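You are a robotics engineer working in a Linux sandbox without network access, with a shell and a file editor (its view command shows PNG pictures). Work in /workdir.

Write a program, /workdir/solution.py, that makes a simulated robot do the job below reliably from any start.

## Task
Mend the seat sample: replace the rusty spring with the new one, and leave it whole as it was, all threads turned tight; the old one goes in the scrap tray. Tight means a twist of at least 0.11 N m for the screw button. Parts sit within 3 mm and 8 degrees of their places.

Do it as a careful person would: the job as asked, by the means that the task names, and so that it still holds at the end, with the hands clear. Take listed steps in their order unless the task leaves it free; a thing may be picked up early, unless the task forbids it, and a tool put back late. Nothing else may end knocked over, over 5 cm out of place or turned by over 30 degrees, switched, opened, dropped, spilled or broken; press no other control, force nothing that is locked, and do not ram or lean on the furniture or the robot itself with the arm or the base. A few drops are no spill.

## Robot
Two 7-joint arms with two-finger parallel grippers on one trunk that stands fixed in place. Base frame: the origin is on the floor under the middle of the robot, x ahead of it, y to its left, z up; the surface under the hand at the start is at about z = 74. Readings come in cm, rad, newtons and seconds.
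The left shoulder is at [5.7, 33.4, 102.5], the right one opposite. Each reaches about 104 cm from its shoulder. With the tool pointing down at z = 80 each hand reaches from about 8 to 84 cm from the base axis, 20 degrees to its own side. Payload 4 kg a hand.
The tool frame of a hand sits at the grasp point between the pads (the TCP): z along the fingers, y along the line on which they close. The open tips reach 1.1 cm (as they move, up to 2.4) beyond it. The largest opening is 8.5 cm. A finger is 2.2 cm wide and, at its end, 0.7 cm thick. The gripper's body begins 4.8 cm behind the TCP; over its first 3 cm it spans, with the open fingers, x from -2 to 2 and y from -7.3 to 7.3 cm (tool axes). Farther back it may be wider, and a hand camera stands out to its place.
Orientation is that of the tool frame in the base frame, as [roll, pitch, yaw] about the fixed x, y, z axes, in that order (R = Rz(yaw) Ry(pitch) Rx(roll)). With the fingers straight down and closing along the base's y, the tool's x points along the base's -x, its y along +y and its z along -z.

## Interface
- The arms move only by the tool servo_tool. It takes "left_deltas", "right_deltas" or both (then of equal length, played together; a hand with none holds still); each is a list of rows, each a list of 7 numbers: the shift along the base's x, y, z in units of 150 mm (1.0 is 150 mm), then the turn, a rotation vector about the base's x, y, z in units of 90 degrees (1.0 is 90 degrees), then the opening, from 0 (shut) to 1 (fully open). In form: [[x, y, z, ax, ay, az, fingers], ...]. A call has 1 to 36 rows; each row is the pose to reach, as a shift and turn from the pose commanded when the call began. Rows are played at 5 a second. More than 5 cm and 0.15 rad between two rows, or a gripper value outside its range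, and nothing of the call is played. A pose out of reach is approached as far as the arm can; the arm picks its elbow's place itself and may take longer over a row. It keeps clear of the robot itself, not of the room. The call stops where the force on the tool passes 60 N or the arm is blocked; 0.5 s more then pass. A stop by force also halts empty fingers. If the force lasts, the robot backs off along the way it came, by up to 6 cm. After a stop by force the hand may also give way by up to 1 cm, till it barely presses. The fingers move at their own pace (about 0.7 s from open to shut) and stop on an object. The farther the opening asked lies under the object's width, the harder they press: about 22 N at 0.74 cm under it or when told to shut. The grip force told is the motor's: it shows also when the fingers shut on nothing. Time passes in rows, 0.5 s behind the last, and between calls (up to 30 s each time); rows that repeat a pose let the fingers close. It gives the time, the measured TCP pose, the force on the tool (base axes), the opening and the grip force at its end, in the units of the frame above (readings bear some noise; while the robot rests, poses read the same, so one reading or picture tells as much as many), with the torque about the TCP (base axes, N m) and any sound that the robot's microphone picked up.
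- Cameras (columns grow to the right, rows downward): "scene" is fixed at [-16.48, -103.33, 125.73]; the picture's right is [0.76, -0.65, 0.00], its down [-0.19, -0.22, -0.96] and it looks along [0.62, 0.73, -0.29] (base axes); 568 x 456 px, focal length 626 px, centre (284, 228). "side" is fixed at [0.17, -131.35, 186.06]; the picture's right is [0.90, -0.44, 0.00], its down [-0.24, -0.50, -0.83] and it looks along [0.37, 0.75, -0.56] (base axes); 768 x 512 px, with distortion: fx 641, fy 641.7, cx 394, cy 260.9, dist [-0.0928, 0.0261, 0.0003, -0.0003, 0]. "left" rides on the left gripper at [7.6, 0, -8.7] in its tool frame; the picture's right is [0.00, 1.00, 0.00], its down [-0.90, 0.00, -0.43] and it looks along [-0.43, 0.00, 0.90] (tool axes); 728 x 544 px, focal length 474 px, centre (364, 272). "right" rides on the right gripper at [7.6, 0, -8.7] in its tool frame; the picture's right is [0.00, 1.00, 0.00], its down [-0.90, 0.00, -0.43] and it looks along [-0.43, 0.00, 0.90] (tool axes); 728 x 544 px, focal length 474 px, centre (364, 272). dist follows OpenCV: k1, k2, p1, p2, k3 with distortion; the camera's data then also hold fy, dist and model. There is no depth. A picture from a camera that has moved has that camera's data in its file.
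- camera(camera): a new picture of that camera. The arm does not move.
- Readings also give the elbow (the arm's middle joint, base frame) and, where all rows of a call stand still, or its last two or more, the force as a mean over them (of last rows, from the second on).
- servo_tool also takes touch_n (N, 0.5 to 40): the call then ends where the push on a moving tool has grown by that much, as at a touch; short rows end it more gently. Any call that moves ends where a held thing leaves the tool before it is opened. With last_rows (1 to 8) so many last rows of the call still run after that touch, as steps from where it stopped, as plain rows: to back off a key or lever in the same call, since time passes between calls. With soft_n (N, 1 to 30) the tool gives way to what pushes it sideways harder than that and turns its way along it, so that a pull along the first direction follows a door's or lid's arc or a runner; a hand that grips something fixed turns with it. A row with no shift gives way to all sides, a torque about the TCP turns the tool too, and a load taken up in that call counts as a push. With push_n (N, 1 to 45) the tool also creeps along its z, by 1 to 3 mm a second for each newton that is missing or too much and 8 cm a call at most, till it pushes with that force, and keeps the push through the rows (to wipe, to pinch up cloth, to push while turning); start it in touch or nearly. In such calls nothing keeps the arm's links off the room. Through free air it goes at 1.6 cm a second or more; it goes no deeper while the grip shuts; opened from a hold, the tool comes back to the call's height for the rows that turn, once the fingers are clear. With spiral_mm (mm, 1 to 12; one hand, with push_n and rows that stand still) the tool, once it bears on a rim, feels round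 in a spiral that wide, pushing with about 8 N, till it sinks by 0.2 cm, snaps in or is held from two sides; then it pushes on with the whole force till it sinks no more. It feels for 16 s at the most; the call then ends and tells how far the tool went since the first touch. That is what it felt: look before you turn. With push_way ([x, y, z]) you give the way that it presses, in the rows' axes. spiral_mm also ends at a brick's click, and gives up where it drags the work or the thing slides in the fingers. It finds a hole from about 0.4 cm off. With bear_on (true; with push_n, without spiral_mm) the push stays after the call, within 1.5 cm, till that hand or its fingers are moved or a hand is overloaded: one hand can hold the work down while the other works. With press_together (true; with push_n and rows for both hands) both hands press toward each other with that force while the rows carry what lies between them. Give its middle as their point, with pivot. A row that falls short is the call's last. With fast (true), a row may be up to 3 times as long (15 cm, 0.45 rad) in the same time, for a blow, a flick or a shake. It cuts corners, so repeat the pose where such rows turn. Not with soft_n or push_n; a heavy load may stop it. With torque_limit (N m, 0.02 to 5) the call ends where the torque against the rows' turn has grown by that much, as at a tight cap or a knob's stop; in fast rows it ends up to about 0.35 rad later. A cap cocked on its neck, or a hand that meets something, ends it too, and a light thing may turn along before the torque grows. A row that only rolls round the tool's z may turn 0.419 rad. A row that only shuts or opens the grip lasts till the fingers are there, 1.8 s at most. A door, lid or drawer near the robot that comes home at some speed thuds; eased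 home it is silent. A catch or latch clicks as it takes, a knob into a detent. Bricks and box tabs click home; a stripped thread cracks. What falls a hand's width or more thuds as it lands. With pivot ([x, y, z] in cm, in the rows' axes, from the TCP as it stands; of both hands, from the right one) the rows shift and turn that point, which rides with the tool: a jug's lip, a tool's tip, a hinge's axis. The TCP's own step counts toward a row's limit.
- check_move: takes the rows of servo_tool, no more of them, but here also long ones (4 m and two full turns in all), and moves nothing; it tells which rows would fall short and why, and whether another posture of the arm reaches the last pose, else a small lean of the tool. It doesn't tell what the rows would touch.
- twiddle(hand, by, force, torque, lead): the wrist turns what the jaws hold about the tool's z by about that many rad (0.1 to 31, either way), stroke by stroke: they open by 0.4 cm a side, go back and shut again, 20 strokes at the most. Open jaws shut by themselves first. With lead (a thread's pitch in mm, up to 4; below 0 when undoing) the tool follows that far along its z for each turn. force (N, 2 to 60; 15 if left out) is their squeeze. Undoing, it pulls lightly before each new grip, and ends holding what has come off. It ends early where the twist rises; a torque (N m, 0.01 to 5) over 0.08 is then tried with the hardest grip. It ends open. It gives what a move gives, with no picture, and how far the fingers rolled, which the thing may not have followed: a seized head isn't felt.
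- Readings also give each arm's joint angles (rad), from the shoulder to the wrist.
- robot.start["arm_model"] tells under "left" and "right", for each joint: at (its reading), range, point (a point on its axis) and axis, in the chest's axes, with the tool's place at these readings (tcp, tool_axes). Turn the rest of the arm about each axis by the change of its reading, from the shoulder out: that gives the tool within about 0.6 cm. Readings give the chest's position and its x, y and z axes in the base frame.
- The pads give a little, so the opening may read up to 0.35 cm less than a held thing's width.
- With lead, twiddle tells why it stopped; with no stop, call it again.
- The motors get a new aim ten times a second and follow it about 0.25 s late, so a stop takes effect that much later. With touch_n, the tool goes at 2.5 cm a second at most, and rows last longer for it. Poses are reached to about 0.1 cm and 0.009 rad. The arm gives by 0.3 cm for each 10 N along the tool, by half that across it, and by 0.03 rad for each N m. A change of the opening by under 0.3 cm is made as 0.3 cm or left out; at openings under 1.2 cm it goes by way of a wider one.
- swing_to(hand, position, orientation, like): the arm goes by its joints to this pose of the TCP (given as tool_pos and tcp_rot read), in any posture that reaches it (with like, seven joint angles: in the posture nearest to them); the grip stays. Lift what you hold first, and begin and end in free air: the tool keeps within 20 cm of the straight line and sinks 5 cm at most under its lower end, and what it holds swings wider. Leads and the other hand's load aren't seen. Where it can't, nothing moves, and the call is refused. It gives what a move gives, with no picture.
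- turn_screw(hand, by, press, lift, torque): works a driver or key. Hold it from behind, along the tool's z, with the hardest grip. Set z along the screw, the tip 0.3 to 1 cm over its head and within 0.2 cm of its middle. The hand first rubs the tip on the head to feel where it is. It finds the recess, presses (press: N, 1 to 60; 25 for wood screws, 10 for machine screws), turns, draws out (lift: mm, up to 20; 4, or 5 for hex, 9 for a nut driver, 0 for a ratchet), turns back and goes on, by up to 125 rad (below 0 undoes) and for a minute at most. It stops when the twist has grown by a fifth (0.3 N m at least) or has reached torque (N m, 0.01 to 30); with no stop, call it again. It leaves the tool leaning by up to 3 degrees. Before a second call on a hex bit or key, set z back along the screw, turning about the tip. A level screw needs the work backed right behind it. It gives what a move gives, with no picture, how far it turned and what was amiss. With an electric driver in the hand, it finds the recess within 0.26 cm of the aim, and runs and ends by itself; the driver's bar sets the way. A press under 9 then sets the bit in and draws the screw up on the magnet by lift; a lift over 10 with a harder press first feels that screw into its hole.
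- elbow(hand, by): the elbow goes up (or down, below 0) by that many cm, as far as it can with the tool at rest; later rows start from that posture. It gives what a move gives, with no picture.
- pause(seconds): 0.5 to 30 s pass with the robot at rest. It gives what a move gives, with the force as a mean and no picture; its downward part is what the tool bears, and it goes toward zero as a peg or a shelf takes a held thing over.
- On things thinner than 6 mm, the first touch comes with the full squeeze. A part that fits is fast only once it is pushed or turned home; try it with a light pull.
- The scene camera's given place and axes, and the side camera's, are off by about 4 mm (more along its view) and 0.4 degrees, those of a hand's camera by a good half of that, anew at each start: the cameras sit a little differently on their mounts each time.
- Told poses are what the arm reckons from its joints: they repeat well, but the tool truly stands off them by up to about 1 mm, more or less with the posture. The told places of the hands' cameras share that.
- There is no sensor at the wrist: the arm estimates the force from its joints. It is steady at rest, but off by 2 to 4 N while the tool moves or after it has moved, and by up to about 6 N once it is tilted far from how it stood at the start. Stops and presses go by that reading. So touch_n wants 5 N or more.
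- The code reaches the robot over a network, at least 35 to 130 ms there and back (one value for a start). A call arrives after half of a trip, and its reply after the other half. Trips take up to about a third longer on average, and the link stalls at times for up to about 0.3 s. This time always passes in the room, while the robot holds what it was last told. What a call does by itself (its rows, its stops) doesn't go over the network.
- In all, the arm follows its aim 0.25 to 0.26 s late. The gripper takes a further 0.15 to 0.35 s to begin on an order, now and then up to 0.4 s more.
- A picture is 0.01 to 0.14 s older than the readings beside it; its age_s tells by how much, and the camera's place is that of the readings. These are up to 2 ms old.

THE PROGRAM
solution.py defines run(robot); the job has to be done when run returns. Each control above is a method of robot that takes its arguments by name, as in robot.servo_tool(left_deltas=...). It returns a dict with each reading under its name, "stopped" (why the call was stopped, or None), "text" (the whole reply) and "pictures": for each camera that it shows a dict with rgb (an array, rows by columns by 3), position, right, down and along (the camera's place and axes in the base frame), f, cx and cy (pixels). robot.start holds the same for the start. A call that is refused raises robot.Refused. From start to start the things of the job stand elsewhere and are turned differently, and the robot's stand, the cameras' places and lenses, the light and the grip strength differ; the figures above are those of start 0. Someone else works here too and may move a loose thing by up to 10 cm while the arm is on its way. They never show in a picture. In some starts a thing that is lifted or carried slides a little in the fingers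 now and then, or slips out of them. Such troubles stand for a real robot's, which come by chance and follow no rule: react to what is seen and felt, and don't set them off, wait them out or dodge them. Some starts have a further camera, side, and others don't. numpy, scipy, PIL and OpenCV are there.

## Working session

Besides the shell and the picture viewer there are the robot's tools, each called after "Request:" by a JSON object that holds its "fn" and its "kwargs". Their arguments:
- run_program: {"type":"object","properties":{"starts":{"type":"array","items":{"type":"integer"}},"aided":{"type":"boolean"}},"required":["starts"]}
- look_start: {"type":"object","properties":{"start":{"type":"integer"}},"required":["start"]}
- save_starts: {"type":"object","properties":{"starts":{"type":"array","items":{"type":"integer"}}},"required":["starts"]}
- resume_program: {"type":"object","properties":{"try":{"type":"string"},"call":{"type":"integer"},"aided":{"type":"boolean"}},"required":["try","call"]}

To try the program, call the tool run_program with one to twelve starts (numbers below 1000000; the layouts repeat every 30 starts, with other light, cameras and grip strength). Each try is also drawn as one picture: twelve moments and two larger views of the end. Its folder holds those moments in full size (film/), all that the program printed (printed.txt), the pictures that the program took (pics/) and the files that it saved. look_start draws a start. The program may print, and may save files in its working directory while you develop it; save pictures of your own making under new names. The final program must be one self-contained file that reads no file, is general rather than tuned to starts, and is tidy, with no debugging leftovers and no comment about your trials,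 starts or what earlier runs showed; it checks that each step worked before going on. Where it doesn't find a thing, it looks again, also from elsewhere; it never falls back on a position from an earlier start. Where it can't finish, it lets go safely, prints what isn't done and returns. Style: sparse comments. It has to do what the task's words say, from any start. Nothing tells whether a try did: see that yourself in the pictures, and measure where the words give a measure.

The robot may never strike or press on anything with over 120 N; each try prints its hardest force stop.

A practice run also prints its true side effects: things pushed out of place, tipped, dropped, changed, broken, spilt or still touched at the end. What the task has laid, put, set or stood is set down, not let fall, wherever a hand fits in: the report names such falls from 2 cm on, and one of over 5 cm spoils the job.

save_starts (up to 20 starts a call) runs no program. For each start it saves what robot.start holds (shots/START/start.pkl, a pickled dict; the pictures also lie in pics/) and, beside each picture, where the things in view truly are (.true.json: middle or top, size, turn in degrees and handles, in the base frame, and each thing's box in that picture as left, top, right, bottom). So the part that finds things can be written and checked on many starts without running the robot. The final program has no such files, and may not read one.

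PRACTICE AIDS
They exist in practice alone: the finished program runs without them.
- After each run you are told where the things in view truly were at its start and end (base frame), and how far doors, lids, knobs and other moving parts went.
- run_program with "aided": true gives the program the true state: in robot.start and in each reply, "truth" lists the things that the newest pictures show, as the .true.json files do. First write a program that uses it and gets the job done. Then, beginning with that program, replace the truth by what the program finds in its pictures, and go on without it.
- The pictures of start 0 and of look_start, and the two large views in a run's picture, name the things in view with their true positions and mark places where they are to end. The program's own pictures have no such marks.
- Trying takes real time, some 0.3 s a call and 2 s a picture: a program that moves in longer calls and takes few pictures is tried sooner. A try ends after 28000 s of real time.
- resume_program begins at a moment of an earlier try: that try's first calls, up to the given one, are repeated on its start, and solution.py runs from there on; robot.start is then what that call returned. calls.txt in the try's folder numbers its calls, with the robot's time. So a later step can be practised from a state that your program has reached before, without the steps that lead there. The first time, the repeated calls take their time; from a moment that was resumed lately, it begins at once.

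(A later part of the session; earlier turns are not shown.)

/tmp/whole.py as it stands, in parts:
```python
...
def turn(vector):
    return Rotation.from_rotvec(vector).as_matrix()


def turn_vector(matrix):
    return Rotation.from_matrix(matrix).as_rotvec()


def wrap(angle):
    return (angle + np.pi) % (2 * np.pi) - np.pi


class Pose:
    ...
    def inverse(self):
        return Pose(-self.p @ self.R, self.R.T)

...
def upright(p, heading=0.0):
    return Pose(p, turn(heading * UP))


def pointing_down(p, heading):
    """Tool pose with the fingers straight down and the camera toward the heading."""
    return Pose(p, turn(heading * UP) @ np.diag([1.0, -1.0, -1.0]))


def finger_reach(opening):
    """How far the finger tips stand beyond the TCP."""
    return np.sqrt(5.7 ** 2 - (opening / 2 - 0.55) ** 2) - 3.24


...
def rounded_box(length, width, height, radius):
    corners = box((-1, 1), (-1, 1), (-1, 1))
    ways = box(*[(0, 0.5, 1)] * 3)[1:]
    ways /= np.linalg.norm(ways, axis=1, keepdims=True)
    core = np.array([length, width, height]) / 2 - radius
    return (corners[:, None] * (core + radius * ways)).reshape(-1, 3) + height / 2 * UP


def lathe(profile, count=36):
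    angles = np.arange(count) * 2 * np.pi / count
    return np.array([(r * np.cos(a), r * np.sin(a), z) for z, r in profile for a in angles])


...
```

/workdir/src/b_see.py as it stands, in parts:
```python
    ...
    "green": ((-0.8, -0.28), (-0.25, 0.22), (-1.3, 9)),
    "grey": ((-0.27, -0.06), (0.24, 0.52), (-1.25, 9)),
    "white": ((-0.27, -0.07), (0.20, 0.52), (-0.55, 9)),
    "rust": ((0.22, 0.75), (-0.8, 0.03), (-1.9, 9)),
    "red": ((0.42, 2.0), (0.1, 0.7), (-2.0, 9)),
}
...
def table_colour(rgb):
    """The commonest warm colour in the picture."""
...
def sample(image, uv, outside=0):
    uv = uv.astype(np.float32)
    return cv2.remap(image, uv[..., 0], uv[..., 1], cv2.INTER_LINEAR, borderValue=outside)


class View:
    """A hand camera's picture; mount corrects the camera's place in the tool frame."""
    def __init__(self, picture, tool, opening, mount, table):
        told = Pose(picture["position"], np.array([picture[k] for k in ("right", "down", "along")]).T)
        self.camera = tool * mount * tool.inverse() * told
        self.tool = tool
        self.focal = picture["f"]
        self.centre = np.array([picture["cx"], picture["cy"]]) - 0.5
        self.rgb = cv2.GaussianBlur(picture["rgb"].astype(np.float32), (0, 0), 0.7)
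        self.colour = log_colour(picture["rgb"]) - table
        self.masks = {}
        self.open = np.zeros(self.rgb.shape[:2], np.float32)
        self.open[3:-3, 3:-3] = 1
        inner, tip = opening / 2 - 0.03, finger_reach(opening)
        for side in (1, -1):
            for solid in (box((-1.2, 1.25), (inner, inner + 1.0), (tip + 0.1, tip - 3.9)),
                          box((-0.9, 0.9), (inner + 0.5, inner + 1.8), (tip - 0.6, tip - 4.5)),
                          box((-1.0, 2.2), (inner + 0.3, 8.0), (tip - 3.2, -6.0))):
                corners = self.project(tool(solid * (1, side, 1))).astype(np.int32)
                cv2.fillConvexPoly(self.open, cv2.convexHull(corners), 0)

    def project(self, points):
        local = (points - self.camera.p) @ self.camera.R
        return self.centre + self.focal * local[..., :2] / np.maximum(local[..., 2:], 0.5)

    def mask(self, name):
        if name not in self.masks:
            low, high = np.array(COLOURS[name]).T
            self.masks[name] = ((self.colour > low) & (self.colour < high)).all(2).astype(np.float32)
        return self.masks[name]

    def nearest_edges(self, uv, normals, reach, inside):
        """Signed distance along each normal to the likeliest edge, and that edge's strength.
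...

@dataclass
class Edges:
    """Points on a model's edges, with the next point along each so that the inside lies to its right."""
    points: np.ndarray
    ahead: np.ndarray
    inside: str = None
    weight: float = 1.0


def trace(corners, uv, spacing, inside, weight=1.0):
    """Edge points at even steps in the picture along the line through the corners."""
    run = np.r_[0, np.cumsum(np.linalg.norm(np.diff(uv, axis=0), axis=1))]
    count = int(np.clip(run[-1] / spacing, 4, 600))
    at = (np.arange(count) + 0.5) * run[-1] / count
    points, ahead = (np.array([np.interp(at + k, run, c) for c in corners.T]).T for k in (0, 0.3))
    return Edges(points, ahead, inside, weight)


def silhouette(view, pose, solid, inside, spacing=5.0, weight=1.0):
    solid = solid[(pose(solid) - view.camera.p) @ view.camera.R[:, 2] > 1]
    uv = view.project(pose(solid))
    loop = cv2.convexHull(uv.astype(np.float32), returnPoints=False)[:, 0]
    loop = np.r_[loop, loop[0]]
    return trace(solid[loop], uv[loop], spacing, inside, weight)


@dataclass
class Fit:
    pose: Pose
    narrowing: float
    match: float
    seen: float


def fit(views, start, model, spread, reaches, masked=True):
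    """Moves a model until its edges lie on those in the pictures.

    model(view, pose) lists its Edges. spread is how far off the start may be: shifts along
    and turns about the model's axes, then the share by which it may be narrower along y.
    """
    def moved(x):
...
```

```bash
cd /workdir && python3 - <<'EOF'
s=open('src/b_see.py').read()
s=s.replace('''    "red": ((0.42, 2.0), (0.1, 0.7), (-2.0, 9)),''','''    "red": ((0.36, 2.0), (-0.08, 0.7), (-2.0, 9)),''')
s=s.replace('''    "grey": ((-0.27, -0.06), (0.24, 0.52), (-1.25, 9)),
    "white": ((-0.27, -0.07), (0.20, 0.52), (-0.55, 9)),
    "rust": ((0.22, 0.75), (-0.8, 0.03), (-1.9, 9)),''','''    "grey": ((-0.27, -0.06), (0.20, 0.52), (-1.25, 9)),
    "rust": ((0.16, 0.75), (-0.8, 0.05), (-1.9, 9)),''')
s=s.replace('''                          box((-1.0, 2.2), (inner + 0.3, 8.0), (tip - 3.2, -6.0))):
                corners = self.project(tool(solid * (1, side, 1))).astype(np.int32)
                cv2.fillConvexPoly(self.open, cv2.convexHull(corners), 0)
''','''                          box((-1.0, 1.6), (inner + 0.3, 8.0), (tip - 3.2, -6.0))):
                self.hide(tool(solid * (1, side, 1)))

    def hide(self, points):
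        cv2.fillConvexPoly(self.open, cv2.convexHull(self.project(points).astype(np.int32)), 0)
''')
i=s.index('@dataclass\nclass Fit:')
s=s[:i]+'''@dataclass
class Fit:
    pose: Pose
    match: float
    seen: float


def fit(views, start, model, spread, reaches, pivot=(0, 0, 0), width=1.0, masked=True):
    """Moves a model until its edges lie on those in the pictures.

    model(view, pose) lists its Edges. spread is how far off the start may be: shifts along
    the model's axes, turns about them, and a change of width, the model's scale along y.
    The result tells which share of the edges is in view and which share of those matches.
    """
    def moved(state, scaled=True):
        x = state * spread
        pose = start * Pose(x[:3] + pivot, turn(x[3:6])) * Pose(np.negative(pivot))
        return pose * Pose(R=np.diag([1, width + x[6], 1])) if scaled else pose

    def misses(state):
        pose = moved(state)
        return np.concatenate([((view.project(pose(points)) - uv) * normals).sum(1)
                               for view, points, uv, normals, _ in found])

    state = np.zeros(7)
    for reach in reaches:
        found, total, pose = [], 0, moved(state)
        for view in views:
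            for edges in model(view, pose):
                uv, normals = edges.in_picture(view, pose)
                keep = np.minimum(*(sample(view.open, (uv + k * normals)[None])[0] for k in (-2, 2))) > 0.99
                keep |= not masked
                total += len(uv)
                if keep.any():
                    uv, normals = uv[keep], normals[keep]
                    offset, strength = view.nearest_edges(uv, normals, reach, edges.inside)
                    found.append((view, edges.points[keep], uv + normals * offset[:, None], normals, strength))
        if not found:
            return Fit(start, 0.0, 0.0)
        clear = np.clip(np.concatenate([item[4] for item in found]) / 0.25 - 0.5, 0, 1)
        for scale in np.array([0.5, 0.3, 0.2, 0.15]) * reach + 0.2:
            miss = misses(state)
            slopes = np.array([misses(state + step) - miss for step in np.eye(7) * 1e-3]).T / 1e-3
            trust = clear / (1 + (miss / scale) ** 2) ** 2 / (2 * scale) ** 2
            state -= np.linalg.solve(slopes.T * trust @ slopes + np.eye(7), slopes.T @ (trust * miss) + state)
    match = np.mean(clear * (np.abs(misses(state)) < 0.65 * reaches[-1]))
    return Fit(moved(state, scaled=False), match, len(clear) / total)

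'''
s=s.replace('''    inside: str = None
    weight: float = 1.0


def trace(corners, uv, spacing, inside, weight=1.0):''','''    inside: str

    def in_picture(self, view, pose):
        uv = view.project(pose(self.points))
        normals = (view.project(pose(self.ahead)) - uv)[:, ::-1] * (1, -1)
        return uv, normals / (np.linalg.norm(normals, axis=1, keepdims=True) + 1e-9)


def trace(view, pose, corners, spacing, inside):''')
s=s.replace('''    run = np.r_[0, np.cumsum(np.linalg.norm(np.diff(uv, axis=0), axis=1))]
''','''    steps = np.diff(view.project(pose(corners)), axis=0)
    run = np.r_[0, np.cumsum(np.linalg.norm(steps, axis=1))]
''')
s=s.replace('return Edges(points, ahead, inside, weight)','return Edges(points, ahead, inside)')
i=s.index('def silhouette'); j=s.index('@dataclass\nclass Fit')
s=s[:i]+'''def silhouette(view, pose, solid, inside, spacing=4.0):
    uv = view.project(pose(solid)).astype(np.float32)
    loop = cv2.convexHull(uv, returnPoints=False)[:, 0]
    return trace(view, pose, solid[np.r_[loop, loop[0]]], spacing, inside)


'''+s[j:]
open('src/b_see.py','w').write(s)
EOF
cat > src/c_parts.py <<'EOF'

# Straight edges of the fully open finger on the tool's +y side.
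FINGER_EDGES = [
    ((-0.6, 4.25, 1.203), (0.6, 4.25, 1.203), "dark"),
    ((-1.084, 4.25, -2.2), (-1.084, 4.25, 0.4), "dark"),
    ((1.122, 4.377, 0.4), (1.122, 4.377, -2.5), "dark"),
    ((1.122, 4.89, -2.5), (1.122, 4.89, -0.6), "dark"),
    ((1.122, 4.28, 0.82), (1.122, 4.8, 0.82), None),
    ((1.122, 4.4, -2.549), (1.122, 4.8, -2.549), "dark"),
]
HELD = 1e-4


def finger_model(view, pose):
    return [trace(view, pose, np.array([a, b][::side]) * (1, side, 1), 3.0, inside)
            for side in (1, -1) for a, b, inside in FINGER_EDGES]


def find_mount(view):
    """How the camera must be moved on the hand for the open fingers to appear where they are."""
    edges = [e for e in finger_model(view, view.tool) if e.inside]
    points = np.concatenate([e.points for e in edges])[::2]
    normals = np.concatenate([e.in_picture(view, view.tool)[1] for e in edges])[::2]
    brightness = cv2.GaussianBlur(np.log(view.rgb.sum(2) + 10), (0, 0), 1.5)
    shifts = box(*[np.arange(-0.8, 0.81, 0.08)] * 3)
    uv = view.project(view.tool(points + shifts[:, None]))
    contrast = sample(brightness, uv + 2 * normals) - sample(brightness, uv - 2 * normals)
    start = view.tool * Pose(shifts[np.argmax(np.clip(contrast, -0.3, 0.3).sum(1))])
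    spread = (0.3, 0.3, 0.3, 0.005, 0.005, 0.005, 0.001)
    fingers = fit([view], start, finger_model, spread, (5, 3, 2), masked=False)
    return fingers.pose.inverse() * view.tool if fingers.match > 0.75 else None


class Part:
    """A loose thing. grip is the TCP in its frame; wide and tight are the openings to take it with."""

    reaches = (20, 10, 5, 3, 2)

    def __init__(self, name, colour, solid, grip=(0, 0, 0), wide=0.0, tight=0.0):
        self.name, self.colour, self.solid = name, colour, solid
        self.grip, self.wide, self.tight = np.array(grip, float), wide, tight
        self.height = solid[:, 2].max()
        self.pose = None

    def model(self, view, pose):
        return [silhouette(view, pose, self.solid, self.colour)]

    def headings(self):
        return np.radians(np.arange(0, 180, 5))

    def fit_resting(self, views, start, sink=0.05, pitch=HELD):
        spread = (1.0, 1.0, sink, HELD, pitch, 0.1, HELD)
        return fit(views, start, self.model, spread, self.reaches)


class Round(Part):
    def headings(self):
        return [0.0]

    def grips(self):
        return [pointing_down(self.grip, h) for h in np.radians(np.arange(0, 360, 10))]

    def fit_resting(self, views, start, sink=0.05, pitch=HELD):
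        return fit(views, start, self.model, (1.0, 1.0, sink, pitch, pitch, HELD, HELD), self.reaches)

    def fit_held(self, view, start, opening):
        """The outline shows a lean only roughly, so a small one is taken for none."""
        fits = [fit([view], start, self.model, (0.5, 0.05, 0.3, HELD, pitch, HELD, HELD), (32,) + self.reaches,
                    self.grip) for pitch in (HELD, 0.15)]
        lean = np.linalg.norm(turn_vector(fits[1].pose.R @ start.R.T))
        return fits[1] if lean > 0.05 and fits[1].match > fits[0].match else fits[0]


class Spring(Round):
    reaches = (20, 10, 6, 4)

    def __init__(self, name, colour):
        profile = [(5.85 * t, 2.07 + 0.395 * np.sin(np.pi * t) ** 0.64) for t in np.linspace(0, 1, 11)]
        super().__init__(name, colour, lathe(profile), (0, 0, 3.8), 6.8, 4.2)


class Button(Round):
    def __init__(self, name, end):
        dome = [(1.72 - 0.715 * t * t, 1.55 * t) for t in (1, 0.92, 0.8, 0.6, 0.4, 0.2)]
        super().__init__(name, "yellow", lathe([(0, 1.55)] + dome), (0, 0, 2.65), 4.6, 2.2)
        self.end = end


class Pad(Part):
    """Held near its +x end, so that the hand's camera sees that end and its hole."""

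    def __init__(self, name, colour, level, height, rounding=0.03):
        super().__init__(name, colour, rounded_box(29.6, 5.5, height, rounding), (7.8, 0, 2.45), 7.0, 4.0)
        self.level = level

    def grips(self):
        return [pointing_down(self.grip, 0.0)]

    def held_model(self, view, pose):
        rim = lathe([(self.height, 0.375)])[np.r_[:36, 0]] + (ROD_AT, 0, 0)
        return self.model(view, pose) + [trace(view, pose, rim, 3.0, self.colour)]

    def fit_held(self, view, start, opening):
        spread = (1.0, 0.1, 0.5, 0.005, 0.1, 0.02, 0.005)
        return fit([view], start, self.held_model, spread, (32,) + self.reaches, self.grip,
                   min(1.0, (opening - 0.05) / 5.5))


# The sample, in a frame on the table under its middle.
ROD_AT, ROD_SHOULDER, ROD_TOP = 12.8, 18.2, 19.4
SLAT_TOP, PEG_TOP, COVER_TOP = 6.2, 7.1, 18.6
SLOTS = (-8.1, -2.7, 2.7, 8.1)
PITCH, THREAD_TURNS = 0.1, 6.1
BOARD = box((-18, 18), (-5, 5), (0, 2.6))
SLAT = box((-14.8, 14.8), (-2.75, 2.75), (0, SLAT_TOP))
BLOCKS = [box((x - 1.9, x + 1.9), (-2.75, 2.75), (SLAT_TOP, 12.2)) for x in (ROD_AT, -ROD_AT)]
ROD = lathe([(0, 0.35), (ROD_TOP, 0.35)], 8)
ROD_TIP = lathe([(18.25, 0.315), (18.93, 0.325), (19.2, 0.2)], 24)
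TRAY = (box((-4.1, 4.1), (-5.3, 5.3), (0,))[:, None] + lathe([(0, 1.15), (2.7, 1.15)], 16)).reshape(-1, 3)
TRAY_FLOOR = 0.4


def block_model(view, pose):
    return [silhouette(view, pose, block, "green") for block in BLOCKS]


def find_rod(view, guess):
    """The foot of the rod that stands within about 2 mm of the guess, or None."""
    def model(view, pose):
        return [silhouette(view, pose, ROD_TIP, None, 1.5)]

    spread = (0.2, 0.2, HELD, HELD, HELD, HELD, HELD)
    fits = [fit([view], Pose(guess + shift), model, spread, (3, 2, 1.5))
            for shift in box((0, -0.15, 0.15), (0, -0.15, 0.15), (0,))]
    best = max(fits, key=lambda f: f.match * f.seen)
    return best.pose.p if best.match * best.seen > 0.5 else None

EOF
cat > src/d_map.py <<'EOF'

CELL, CORNER, HIGHEST = 0.5, np.array([15.0, -70.0]), 30
CELLS = CORNER + CELL * np.stack(np.mgrid[:180, :300], -1)


def from_above(view, image, z):
    return sample(image, view.project(np.dstack([CELLS, np.full(CELLS.shape[:2], z)])))


def disc(radius):
    return cv2.getStructuringElement(cv2.MORPH_ELLIPSE, (2 * int(radius / CELL) + 1,) * 2)


def footprint(points, corner=CORNER, shape=CELLS.shape[:2]):
    cells = np.round(16 * (points[:, :2] - corner)[:, ::-1] / CELL).astype(np.int32)
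    return cv2.fillConvexPoly(np.zeros(shape, np.uint8), cv2.convexHull(cells), 1, shift=4)


def distances(blocked):
    return (cv2.distanceTransform((~blocked).astype(np.uint8), cv2.DIST_L2, 5) - 0.5) * CELL


def cell_index(points):
    cells = np.round((points[..., :2] - CORNER) / CELL).astype(int)
    return tuple(np.clip(cells[..., k], 0, CELLS.shape[k] - 1) for k in (0, 1))


def likely_places(views, part, level, count=4):
    """Where the part's colour, seen from above, has the part's shape and something else around it."""
    z = level + part.height / 2
    seen = sum(from_above(view, view.open, z) for view in views)
    votes = sum(from_above(view, view.open * (2 * view.mask(part.colour) - 1), z) for view in views)
    votes /= np.maximum(seen, 1)
    half = int(np.abs(part.solid[:, :2]).max() / CELL) + 12
    headings, scores = part.headings(), []
    for heading in headings:
        inner = footprint(upright((0, 0, 0), heading)(part.solid), -half * CELL, (2 * half + 1,) * 2)
        ring = cv2.dilate(inner, disc(2.5)) - cv2.dilate(inner, disc(1.0))
        scores.append(cv2.filter2D(votes, -1, inner / inner.sum() - 0.6 * ring / ring.sum(),
                                   borderType=cv2.BORDER_CONSTANT))
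    scores, places = np.array(scores), []
    while len(places) < count and scores.max() > 0.5:
        k, i, j = np.unravel_index(np.argmax(scores), scores.shape)
        places.append(upright((*CELLS[i, j], level), headings[k]))
        scores[:, np.linalg.norm(CELLS - CELLS[i, j], axis=2) < 4] = 0
    return places


def hand_points(opening):
    """Points on the underside of the hand, in the tool frame."""
    tip, inner = finger_reach(opening), opening / 2
    half = np.concatenate([
        box((-1.1, 1.1), (inner, inner + 0.75), (tip,)),
        box((-0.7, 0.7), (inner + 1.6,), (tip - 1.2,)),
        box((-2, 2), (inner + 1.0, inner + 2.8), (tip - 3.5,)),
        box((-2, 2), (0, 2.5, 5, 7.3), (-4.8,)),
        box((-4.2, 4.2), (0, 2.5), (-7.5,)),
        box((-10.3, -8, -5.5, 5.5, 8, 10.3), (0, 2.3), (-6.8,)),
        box((-8, -4, 4, 8), (4.8,), (-13.5,)),
    ])
    return np.concatenate([half, half * (1, -1, 1)])


class Table:
    """What stands on the table, as a bound on the height over each cell: wherever
    a camera has seen bare wood, its line of sight was free."""

    def __init__(self):
        self.top = 74.0
        self.heights = np.full(CELLS.shape[:2], float(HIGHEST + 1))

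    def carve(self, view):
        wood = cv2.morphologyEx(view.mask("wood"), cv2.MORPH_CLOSE, np.ones((5, 5))) * view.open
        for height in range(HIGHEST + 1):
            free = from_above(view, wood, self.top + height) > 0.5
            self.heights[free] = np.minimum(self.heights[free], height)

    def forget(self, points):
        """Takes a thing off the map because it is kept track of by itself."""
        self.heights[cv2.dilate(footprint(points), disc(2.0)) > 0] = 0

    def room(self, solids):
        bare = cv2.morphologyEx((self.heights == 0).astype(np.uint8), cv2.MORPH_OPEN, disc(1.5))
        _, labels, stats, _ = cv2.connectedComponentsWithStats(bare)
        bare = labels == 1 + np.argmax(np.r_[stats[1:, cv2.CC_STAT_AREA], 0])
        before_edge = (np.cumsum(bare, axis=0) == 0) & (bare.sum(0) > 20)
        heights = np.where(before_edge, 0, self.heights)
        for points in solids:
            heights = np.maximum(heights, footprint(points) * (points[:, 2].max() - self.top))
        return Room(self.top, bare & (heights == 0), heights)


class Room:
    def __init__(self, top, bare, heights):
        self.top = top
        self.to_clutter = distances(~bare)
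        self.to_taller = np.array([distances(heights > max(level - 0.3, 0.3)) for level in range(HIGHEST + 1)])

    def on_table(self, points):
        """How far sets of points lie inside the bare part of the table."""
        return self.to_clutter[cell_index(points)].min(-1)

    def around(self, points):
        """How far sets of points lie from anything that reaches up to them."""
        levels = np.clip(points[..., 2] - self.top, 0, HIGHEST).astype(int)
        return self.to_taller[(levels, *cell_index(points))].min(-1)

EOF
cat > src/e_arm.py <<'EOF'

class Setback(Exception):
    """A step went wrong; it may work when it is tried again."""


ARM_SPAN, HAND_LENGTH, WRIST_RANGE = 72.7, 31.0, 2.8
FULLY_OPEN, GUARD = 8.5, 12.0


class Arm:
    def __init__(self, robot, name, readings):
        self.robot, self.name, self.readings = robot, name, readings
        self.side = 1 if name == "left" else -1
        chest = Pose(readings["chest position"], np.transpose(readings["chest axes"]))
        self.shoulder = chest(readings["arm_model"][name]["point"][1])
        self.opening = min(self.width, FULLY_OPEN)
        self.mount, self.wood = Pose(), None
        self.load, self.hold = None, None

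    def read(self, key):
        return self.readings[f"{self.name}_{key}"]

    @property
    def width(self):
        return self.read("gripper_width")

    @property
    def pose(self):
        return Pose(self.read("tool_pos"), Rotation.from_euler("xyz", self.read("tcp_rot")).as_matrix())

    @property
    def heading(self):
        """The tool's heading, counted so that it does not wrap within the wrist's range."""
        rough = self.bearing(self.pose.p) - self.side * self.read("joint angles")[6]
        return rough + wrap(self.pose.heading - rough)

    def bearing(self, p):
        return np.arctan2(p[..., 1] - self.shoulder[1], p[..., 0] - self.shoulder[0])

    def slack(self, p):
        """How much reach is left with the tool pointing down at p."""
        return ARM_SPAN - np.linalg.norm(p + HAND_LENGTH * UP - self.shoulder, axis=-1)

    def reaches(self, p, heading):
        return (self.slack(p) > 0) & (np.abs(wrap(heading - self.bearing(p))) < WRIST_RANGE)

    def drawn_in(self, p):
        """The nearest point at the same height that the tool can reach."""
        out = (p - self.shoulder) * (1, 1, 0)
        most = np.sqrt(ARM_SPAN ** 2 - (p[2] + HAND_LENGTH - self.shoulder[2]) ** 2)
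        return p - out * max(0, 1 - most / np.linalg.norm(out))

    def lowered(self, p):
        """The highest point at or under p that the tool can reach."""
        out = min(np.linalg.norm((p - self.shoulder)[:2]), ARM_SPAN)
        most = self.shoulder[2] - HAND_LENGTH + np.sqrt(ARM_SPAN ** 2 - out ** 2)
        return np.r_[p[:2], min(p[2], most)]

    def call(self, control, **arguments):
        reply = getattr(self.robot, control)(**arguments)
        self.readings.update(reply)
        return reply

    def play(self, steps, **options):
        """Plays (shift, turn vector) pairs from the pose now commanded. True if it ran to the end."""
        rows = [[*map(float, np.r_[np.divide(shift, 15), np.divide(vector, np.pi / 2)]), self.opening / FULLY_OPEN]
                for shift, vector in steps]
        reply = self.call("servo_tool", **{f"{self.name}_deltas": rows}, **options)
        if self.load and self.width < self.opening + 0.12:
            self.lose_load()
        return not reply["stopped"]

    def lose_load(self):
        part, self.load = self.load, None
        raise Setback(f"the {part.name} is not in the hand")

    def follow(self, poses, **options):
        now = self.pose
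        return self.play([(pose.p - now.p, turn_vector(pose.R @ now.R.T)) for pose in poses], **options)

    def shift(self, shift, **options):
        return self.play([(shift, np.zeros(3))], **options)

    def twist(self, angle, rise=0.0, **options):
        count = int(abs(angle) / 0.41) + 1
        return self.play([(rise * t * UP, angle * t * UP) for t in np.arange(1, count + 1) / count], **options)

    def go(self, goal, step=3.5, heading=None, **options):
        """Moves in a straight line, in stretches short enough to keep the elbow from swinging out."""
        start, first = self.pose, self.heading
        sweep = wrap(goal.heading - first) if heading is None else heading - first
        lean = turn_vector(start.R.T @ turn(-sweep * UP) @ goal.R)
        count = 1 + int(max(np.linalg.norm(goal.p - start.p) / step, (abs(sweep) + np.linalg.norm(lean)) / 0.125))
        poses = [Pose(start.p + t * (goal.p - start.p), turn(t * sweep * UP) @ start.R @ turn(t * lean))
                 for t in np.arange(1, count + 1) / count]
        longest = 1.1 if self.side * sweep < 0 and self.side > 0 else 2.6
        for stretch in np.array_split(poses, 1 + int(max(abs(sweep) / longest, count / 36))):
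            if not self.follow(stretch, **options):
                return False
            if heading is not None:
                self.keep_elbow_up()
        return True

    def reach(self, goal, **options):
        """Like go, for moves that must not meet anything."""
        if not (self.go(goal, **options) or self.go(goal, **options)):
            raise Setback(f"the {self.name} hand met something on its way")

    def keep_elbow_up(self, outward=3.0, inward=12.0):
        bearing = self.bearing(self.pose.p)
        aside = self.side * (self.read("elbow") - self.shoulder) @ (-np.sin(bearing), np.cos(bearing), 0)
        if not -inward < aside < outward:
            self.call("elbow", hand=self.name, by=30)

    def rise(self, height):
        here = self.pose
        if here.p[2] < height - 0.5:
            above = np.r_[here.p[:2], height]
            for p in (self.lowered(above), self.drawn_in(above)):
                if p[2] > self.pose.p[2] + 0.3:
                    self.reach(Pose(p, here.R))

    def travel(self, goal, height):
        """Goes up to the height, across, and down to the goal."""
        self.rise(height)
        above = np.r_[goal.p[:2], max(height, goal.p[2])]
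        heading = self.bearing(goal.p) + wrap(goal.heading - self.bearing(goal.p))
        self.reach(Pose(self.drawn_in(above), goal.R), heading=heading)
        for p in (self.lowered(above), goal.p):
            if self.pose.p[2] > p[2] + 0.3 and self.slack(p) > -0.1:
                self.reach(Pose(p, goal.R))

    def fingers(self, opening):
        if abs(opening - self.opening) > 0.05:
            self.opening = opening
            self.shift(np.zeros(3))

    def let_go(self, opening):
        self.load = None
        self.fingers(opening)

    def take(self, part, grip):
        """Shuts the fingers on the part; grip is the tool's pose in the part's frame."""
        self.load = part
        self.hold = (grip if isinstance(part, Pad) else pointing_down(grip.p, 0.0)).inverse()
        self.fingers(part.tight)

    def look(self, past_load=True):
        reply = self.call("camera", camera=self.name)
        picture = reply["pictures"][self.name]
        if self.wood is None:
            self.wood = table_colour(picture["rgb"])
        view = View(picture, self.pose, self.width, self.mount, self.wood)
        if self.load and past_load:
            view.hide((self.pose * self.hold)(self.load.solid))
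        return view

    def check_hold(self):
        """Sees how the load sits in the fingers now."""
        view, part = self.look(past_load=False), self.load
        best = part.fit_held(view, view.tool * self.hold, self.width)
        for shift, pitch in [(s, p) for p in (0, 0.25, -0.25) for s in (0, -0.7, 0.7, -1.5, 1.5)][1:]:
            if best.match > 0.72:
                break
            guess = Pose(part.grip + (shift, 0, 0), turn((0, pitch, 0))) * Pose(-part.grip)
            best = max(best, part.fit_held(view, view.tool * self.hold * guess, self.width), key=lambda f: f.match)
        if best.match < 0.45:
            raise Setback(f"the {part.name} does not sit right in the hand")
        self.hold = view.tool.inverse() * best.pose
        return view

    def tool_for(self, pose):
        """The tool pose that puts the load at this pose."""
        return pose * self.hold.inverse()

    def tug(self):
        """Pulls lightly upward and back. True if what the fingers grip held fast."""
        before = self.pose.p[2]
        self.shift(0.3 * UP)
        fast = self.pose.p[2] - before < 0.17
        self.shift(-0.3 * UP)
        return fast

EOF
```

```text
(no output)
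```

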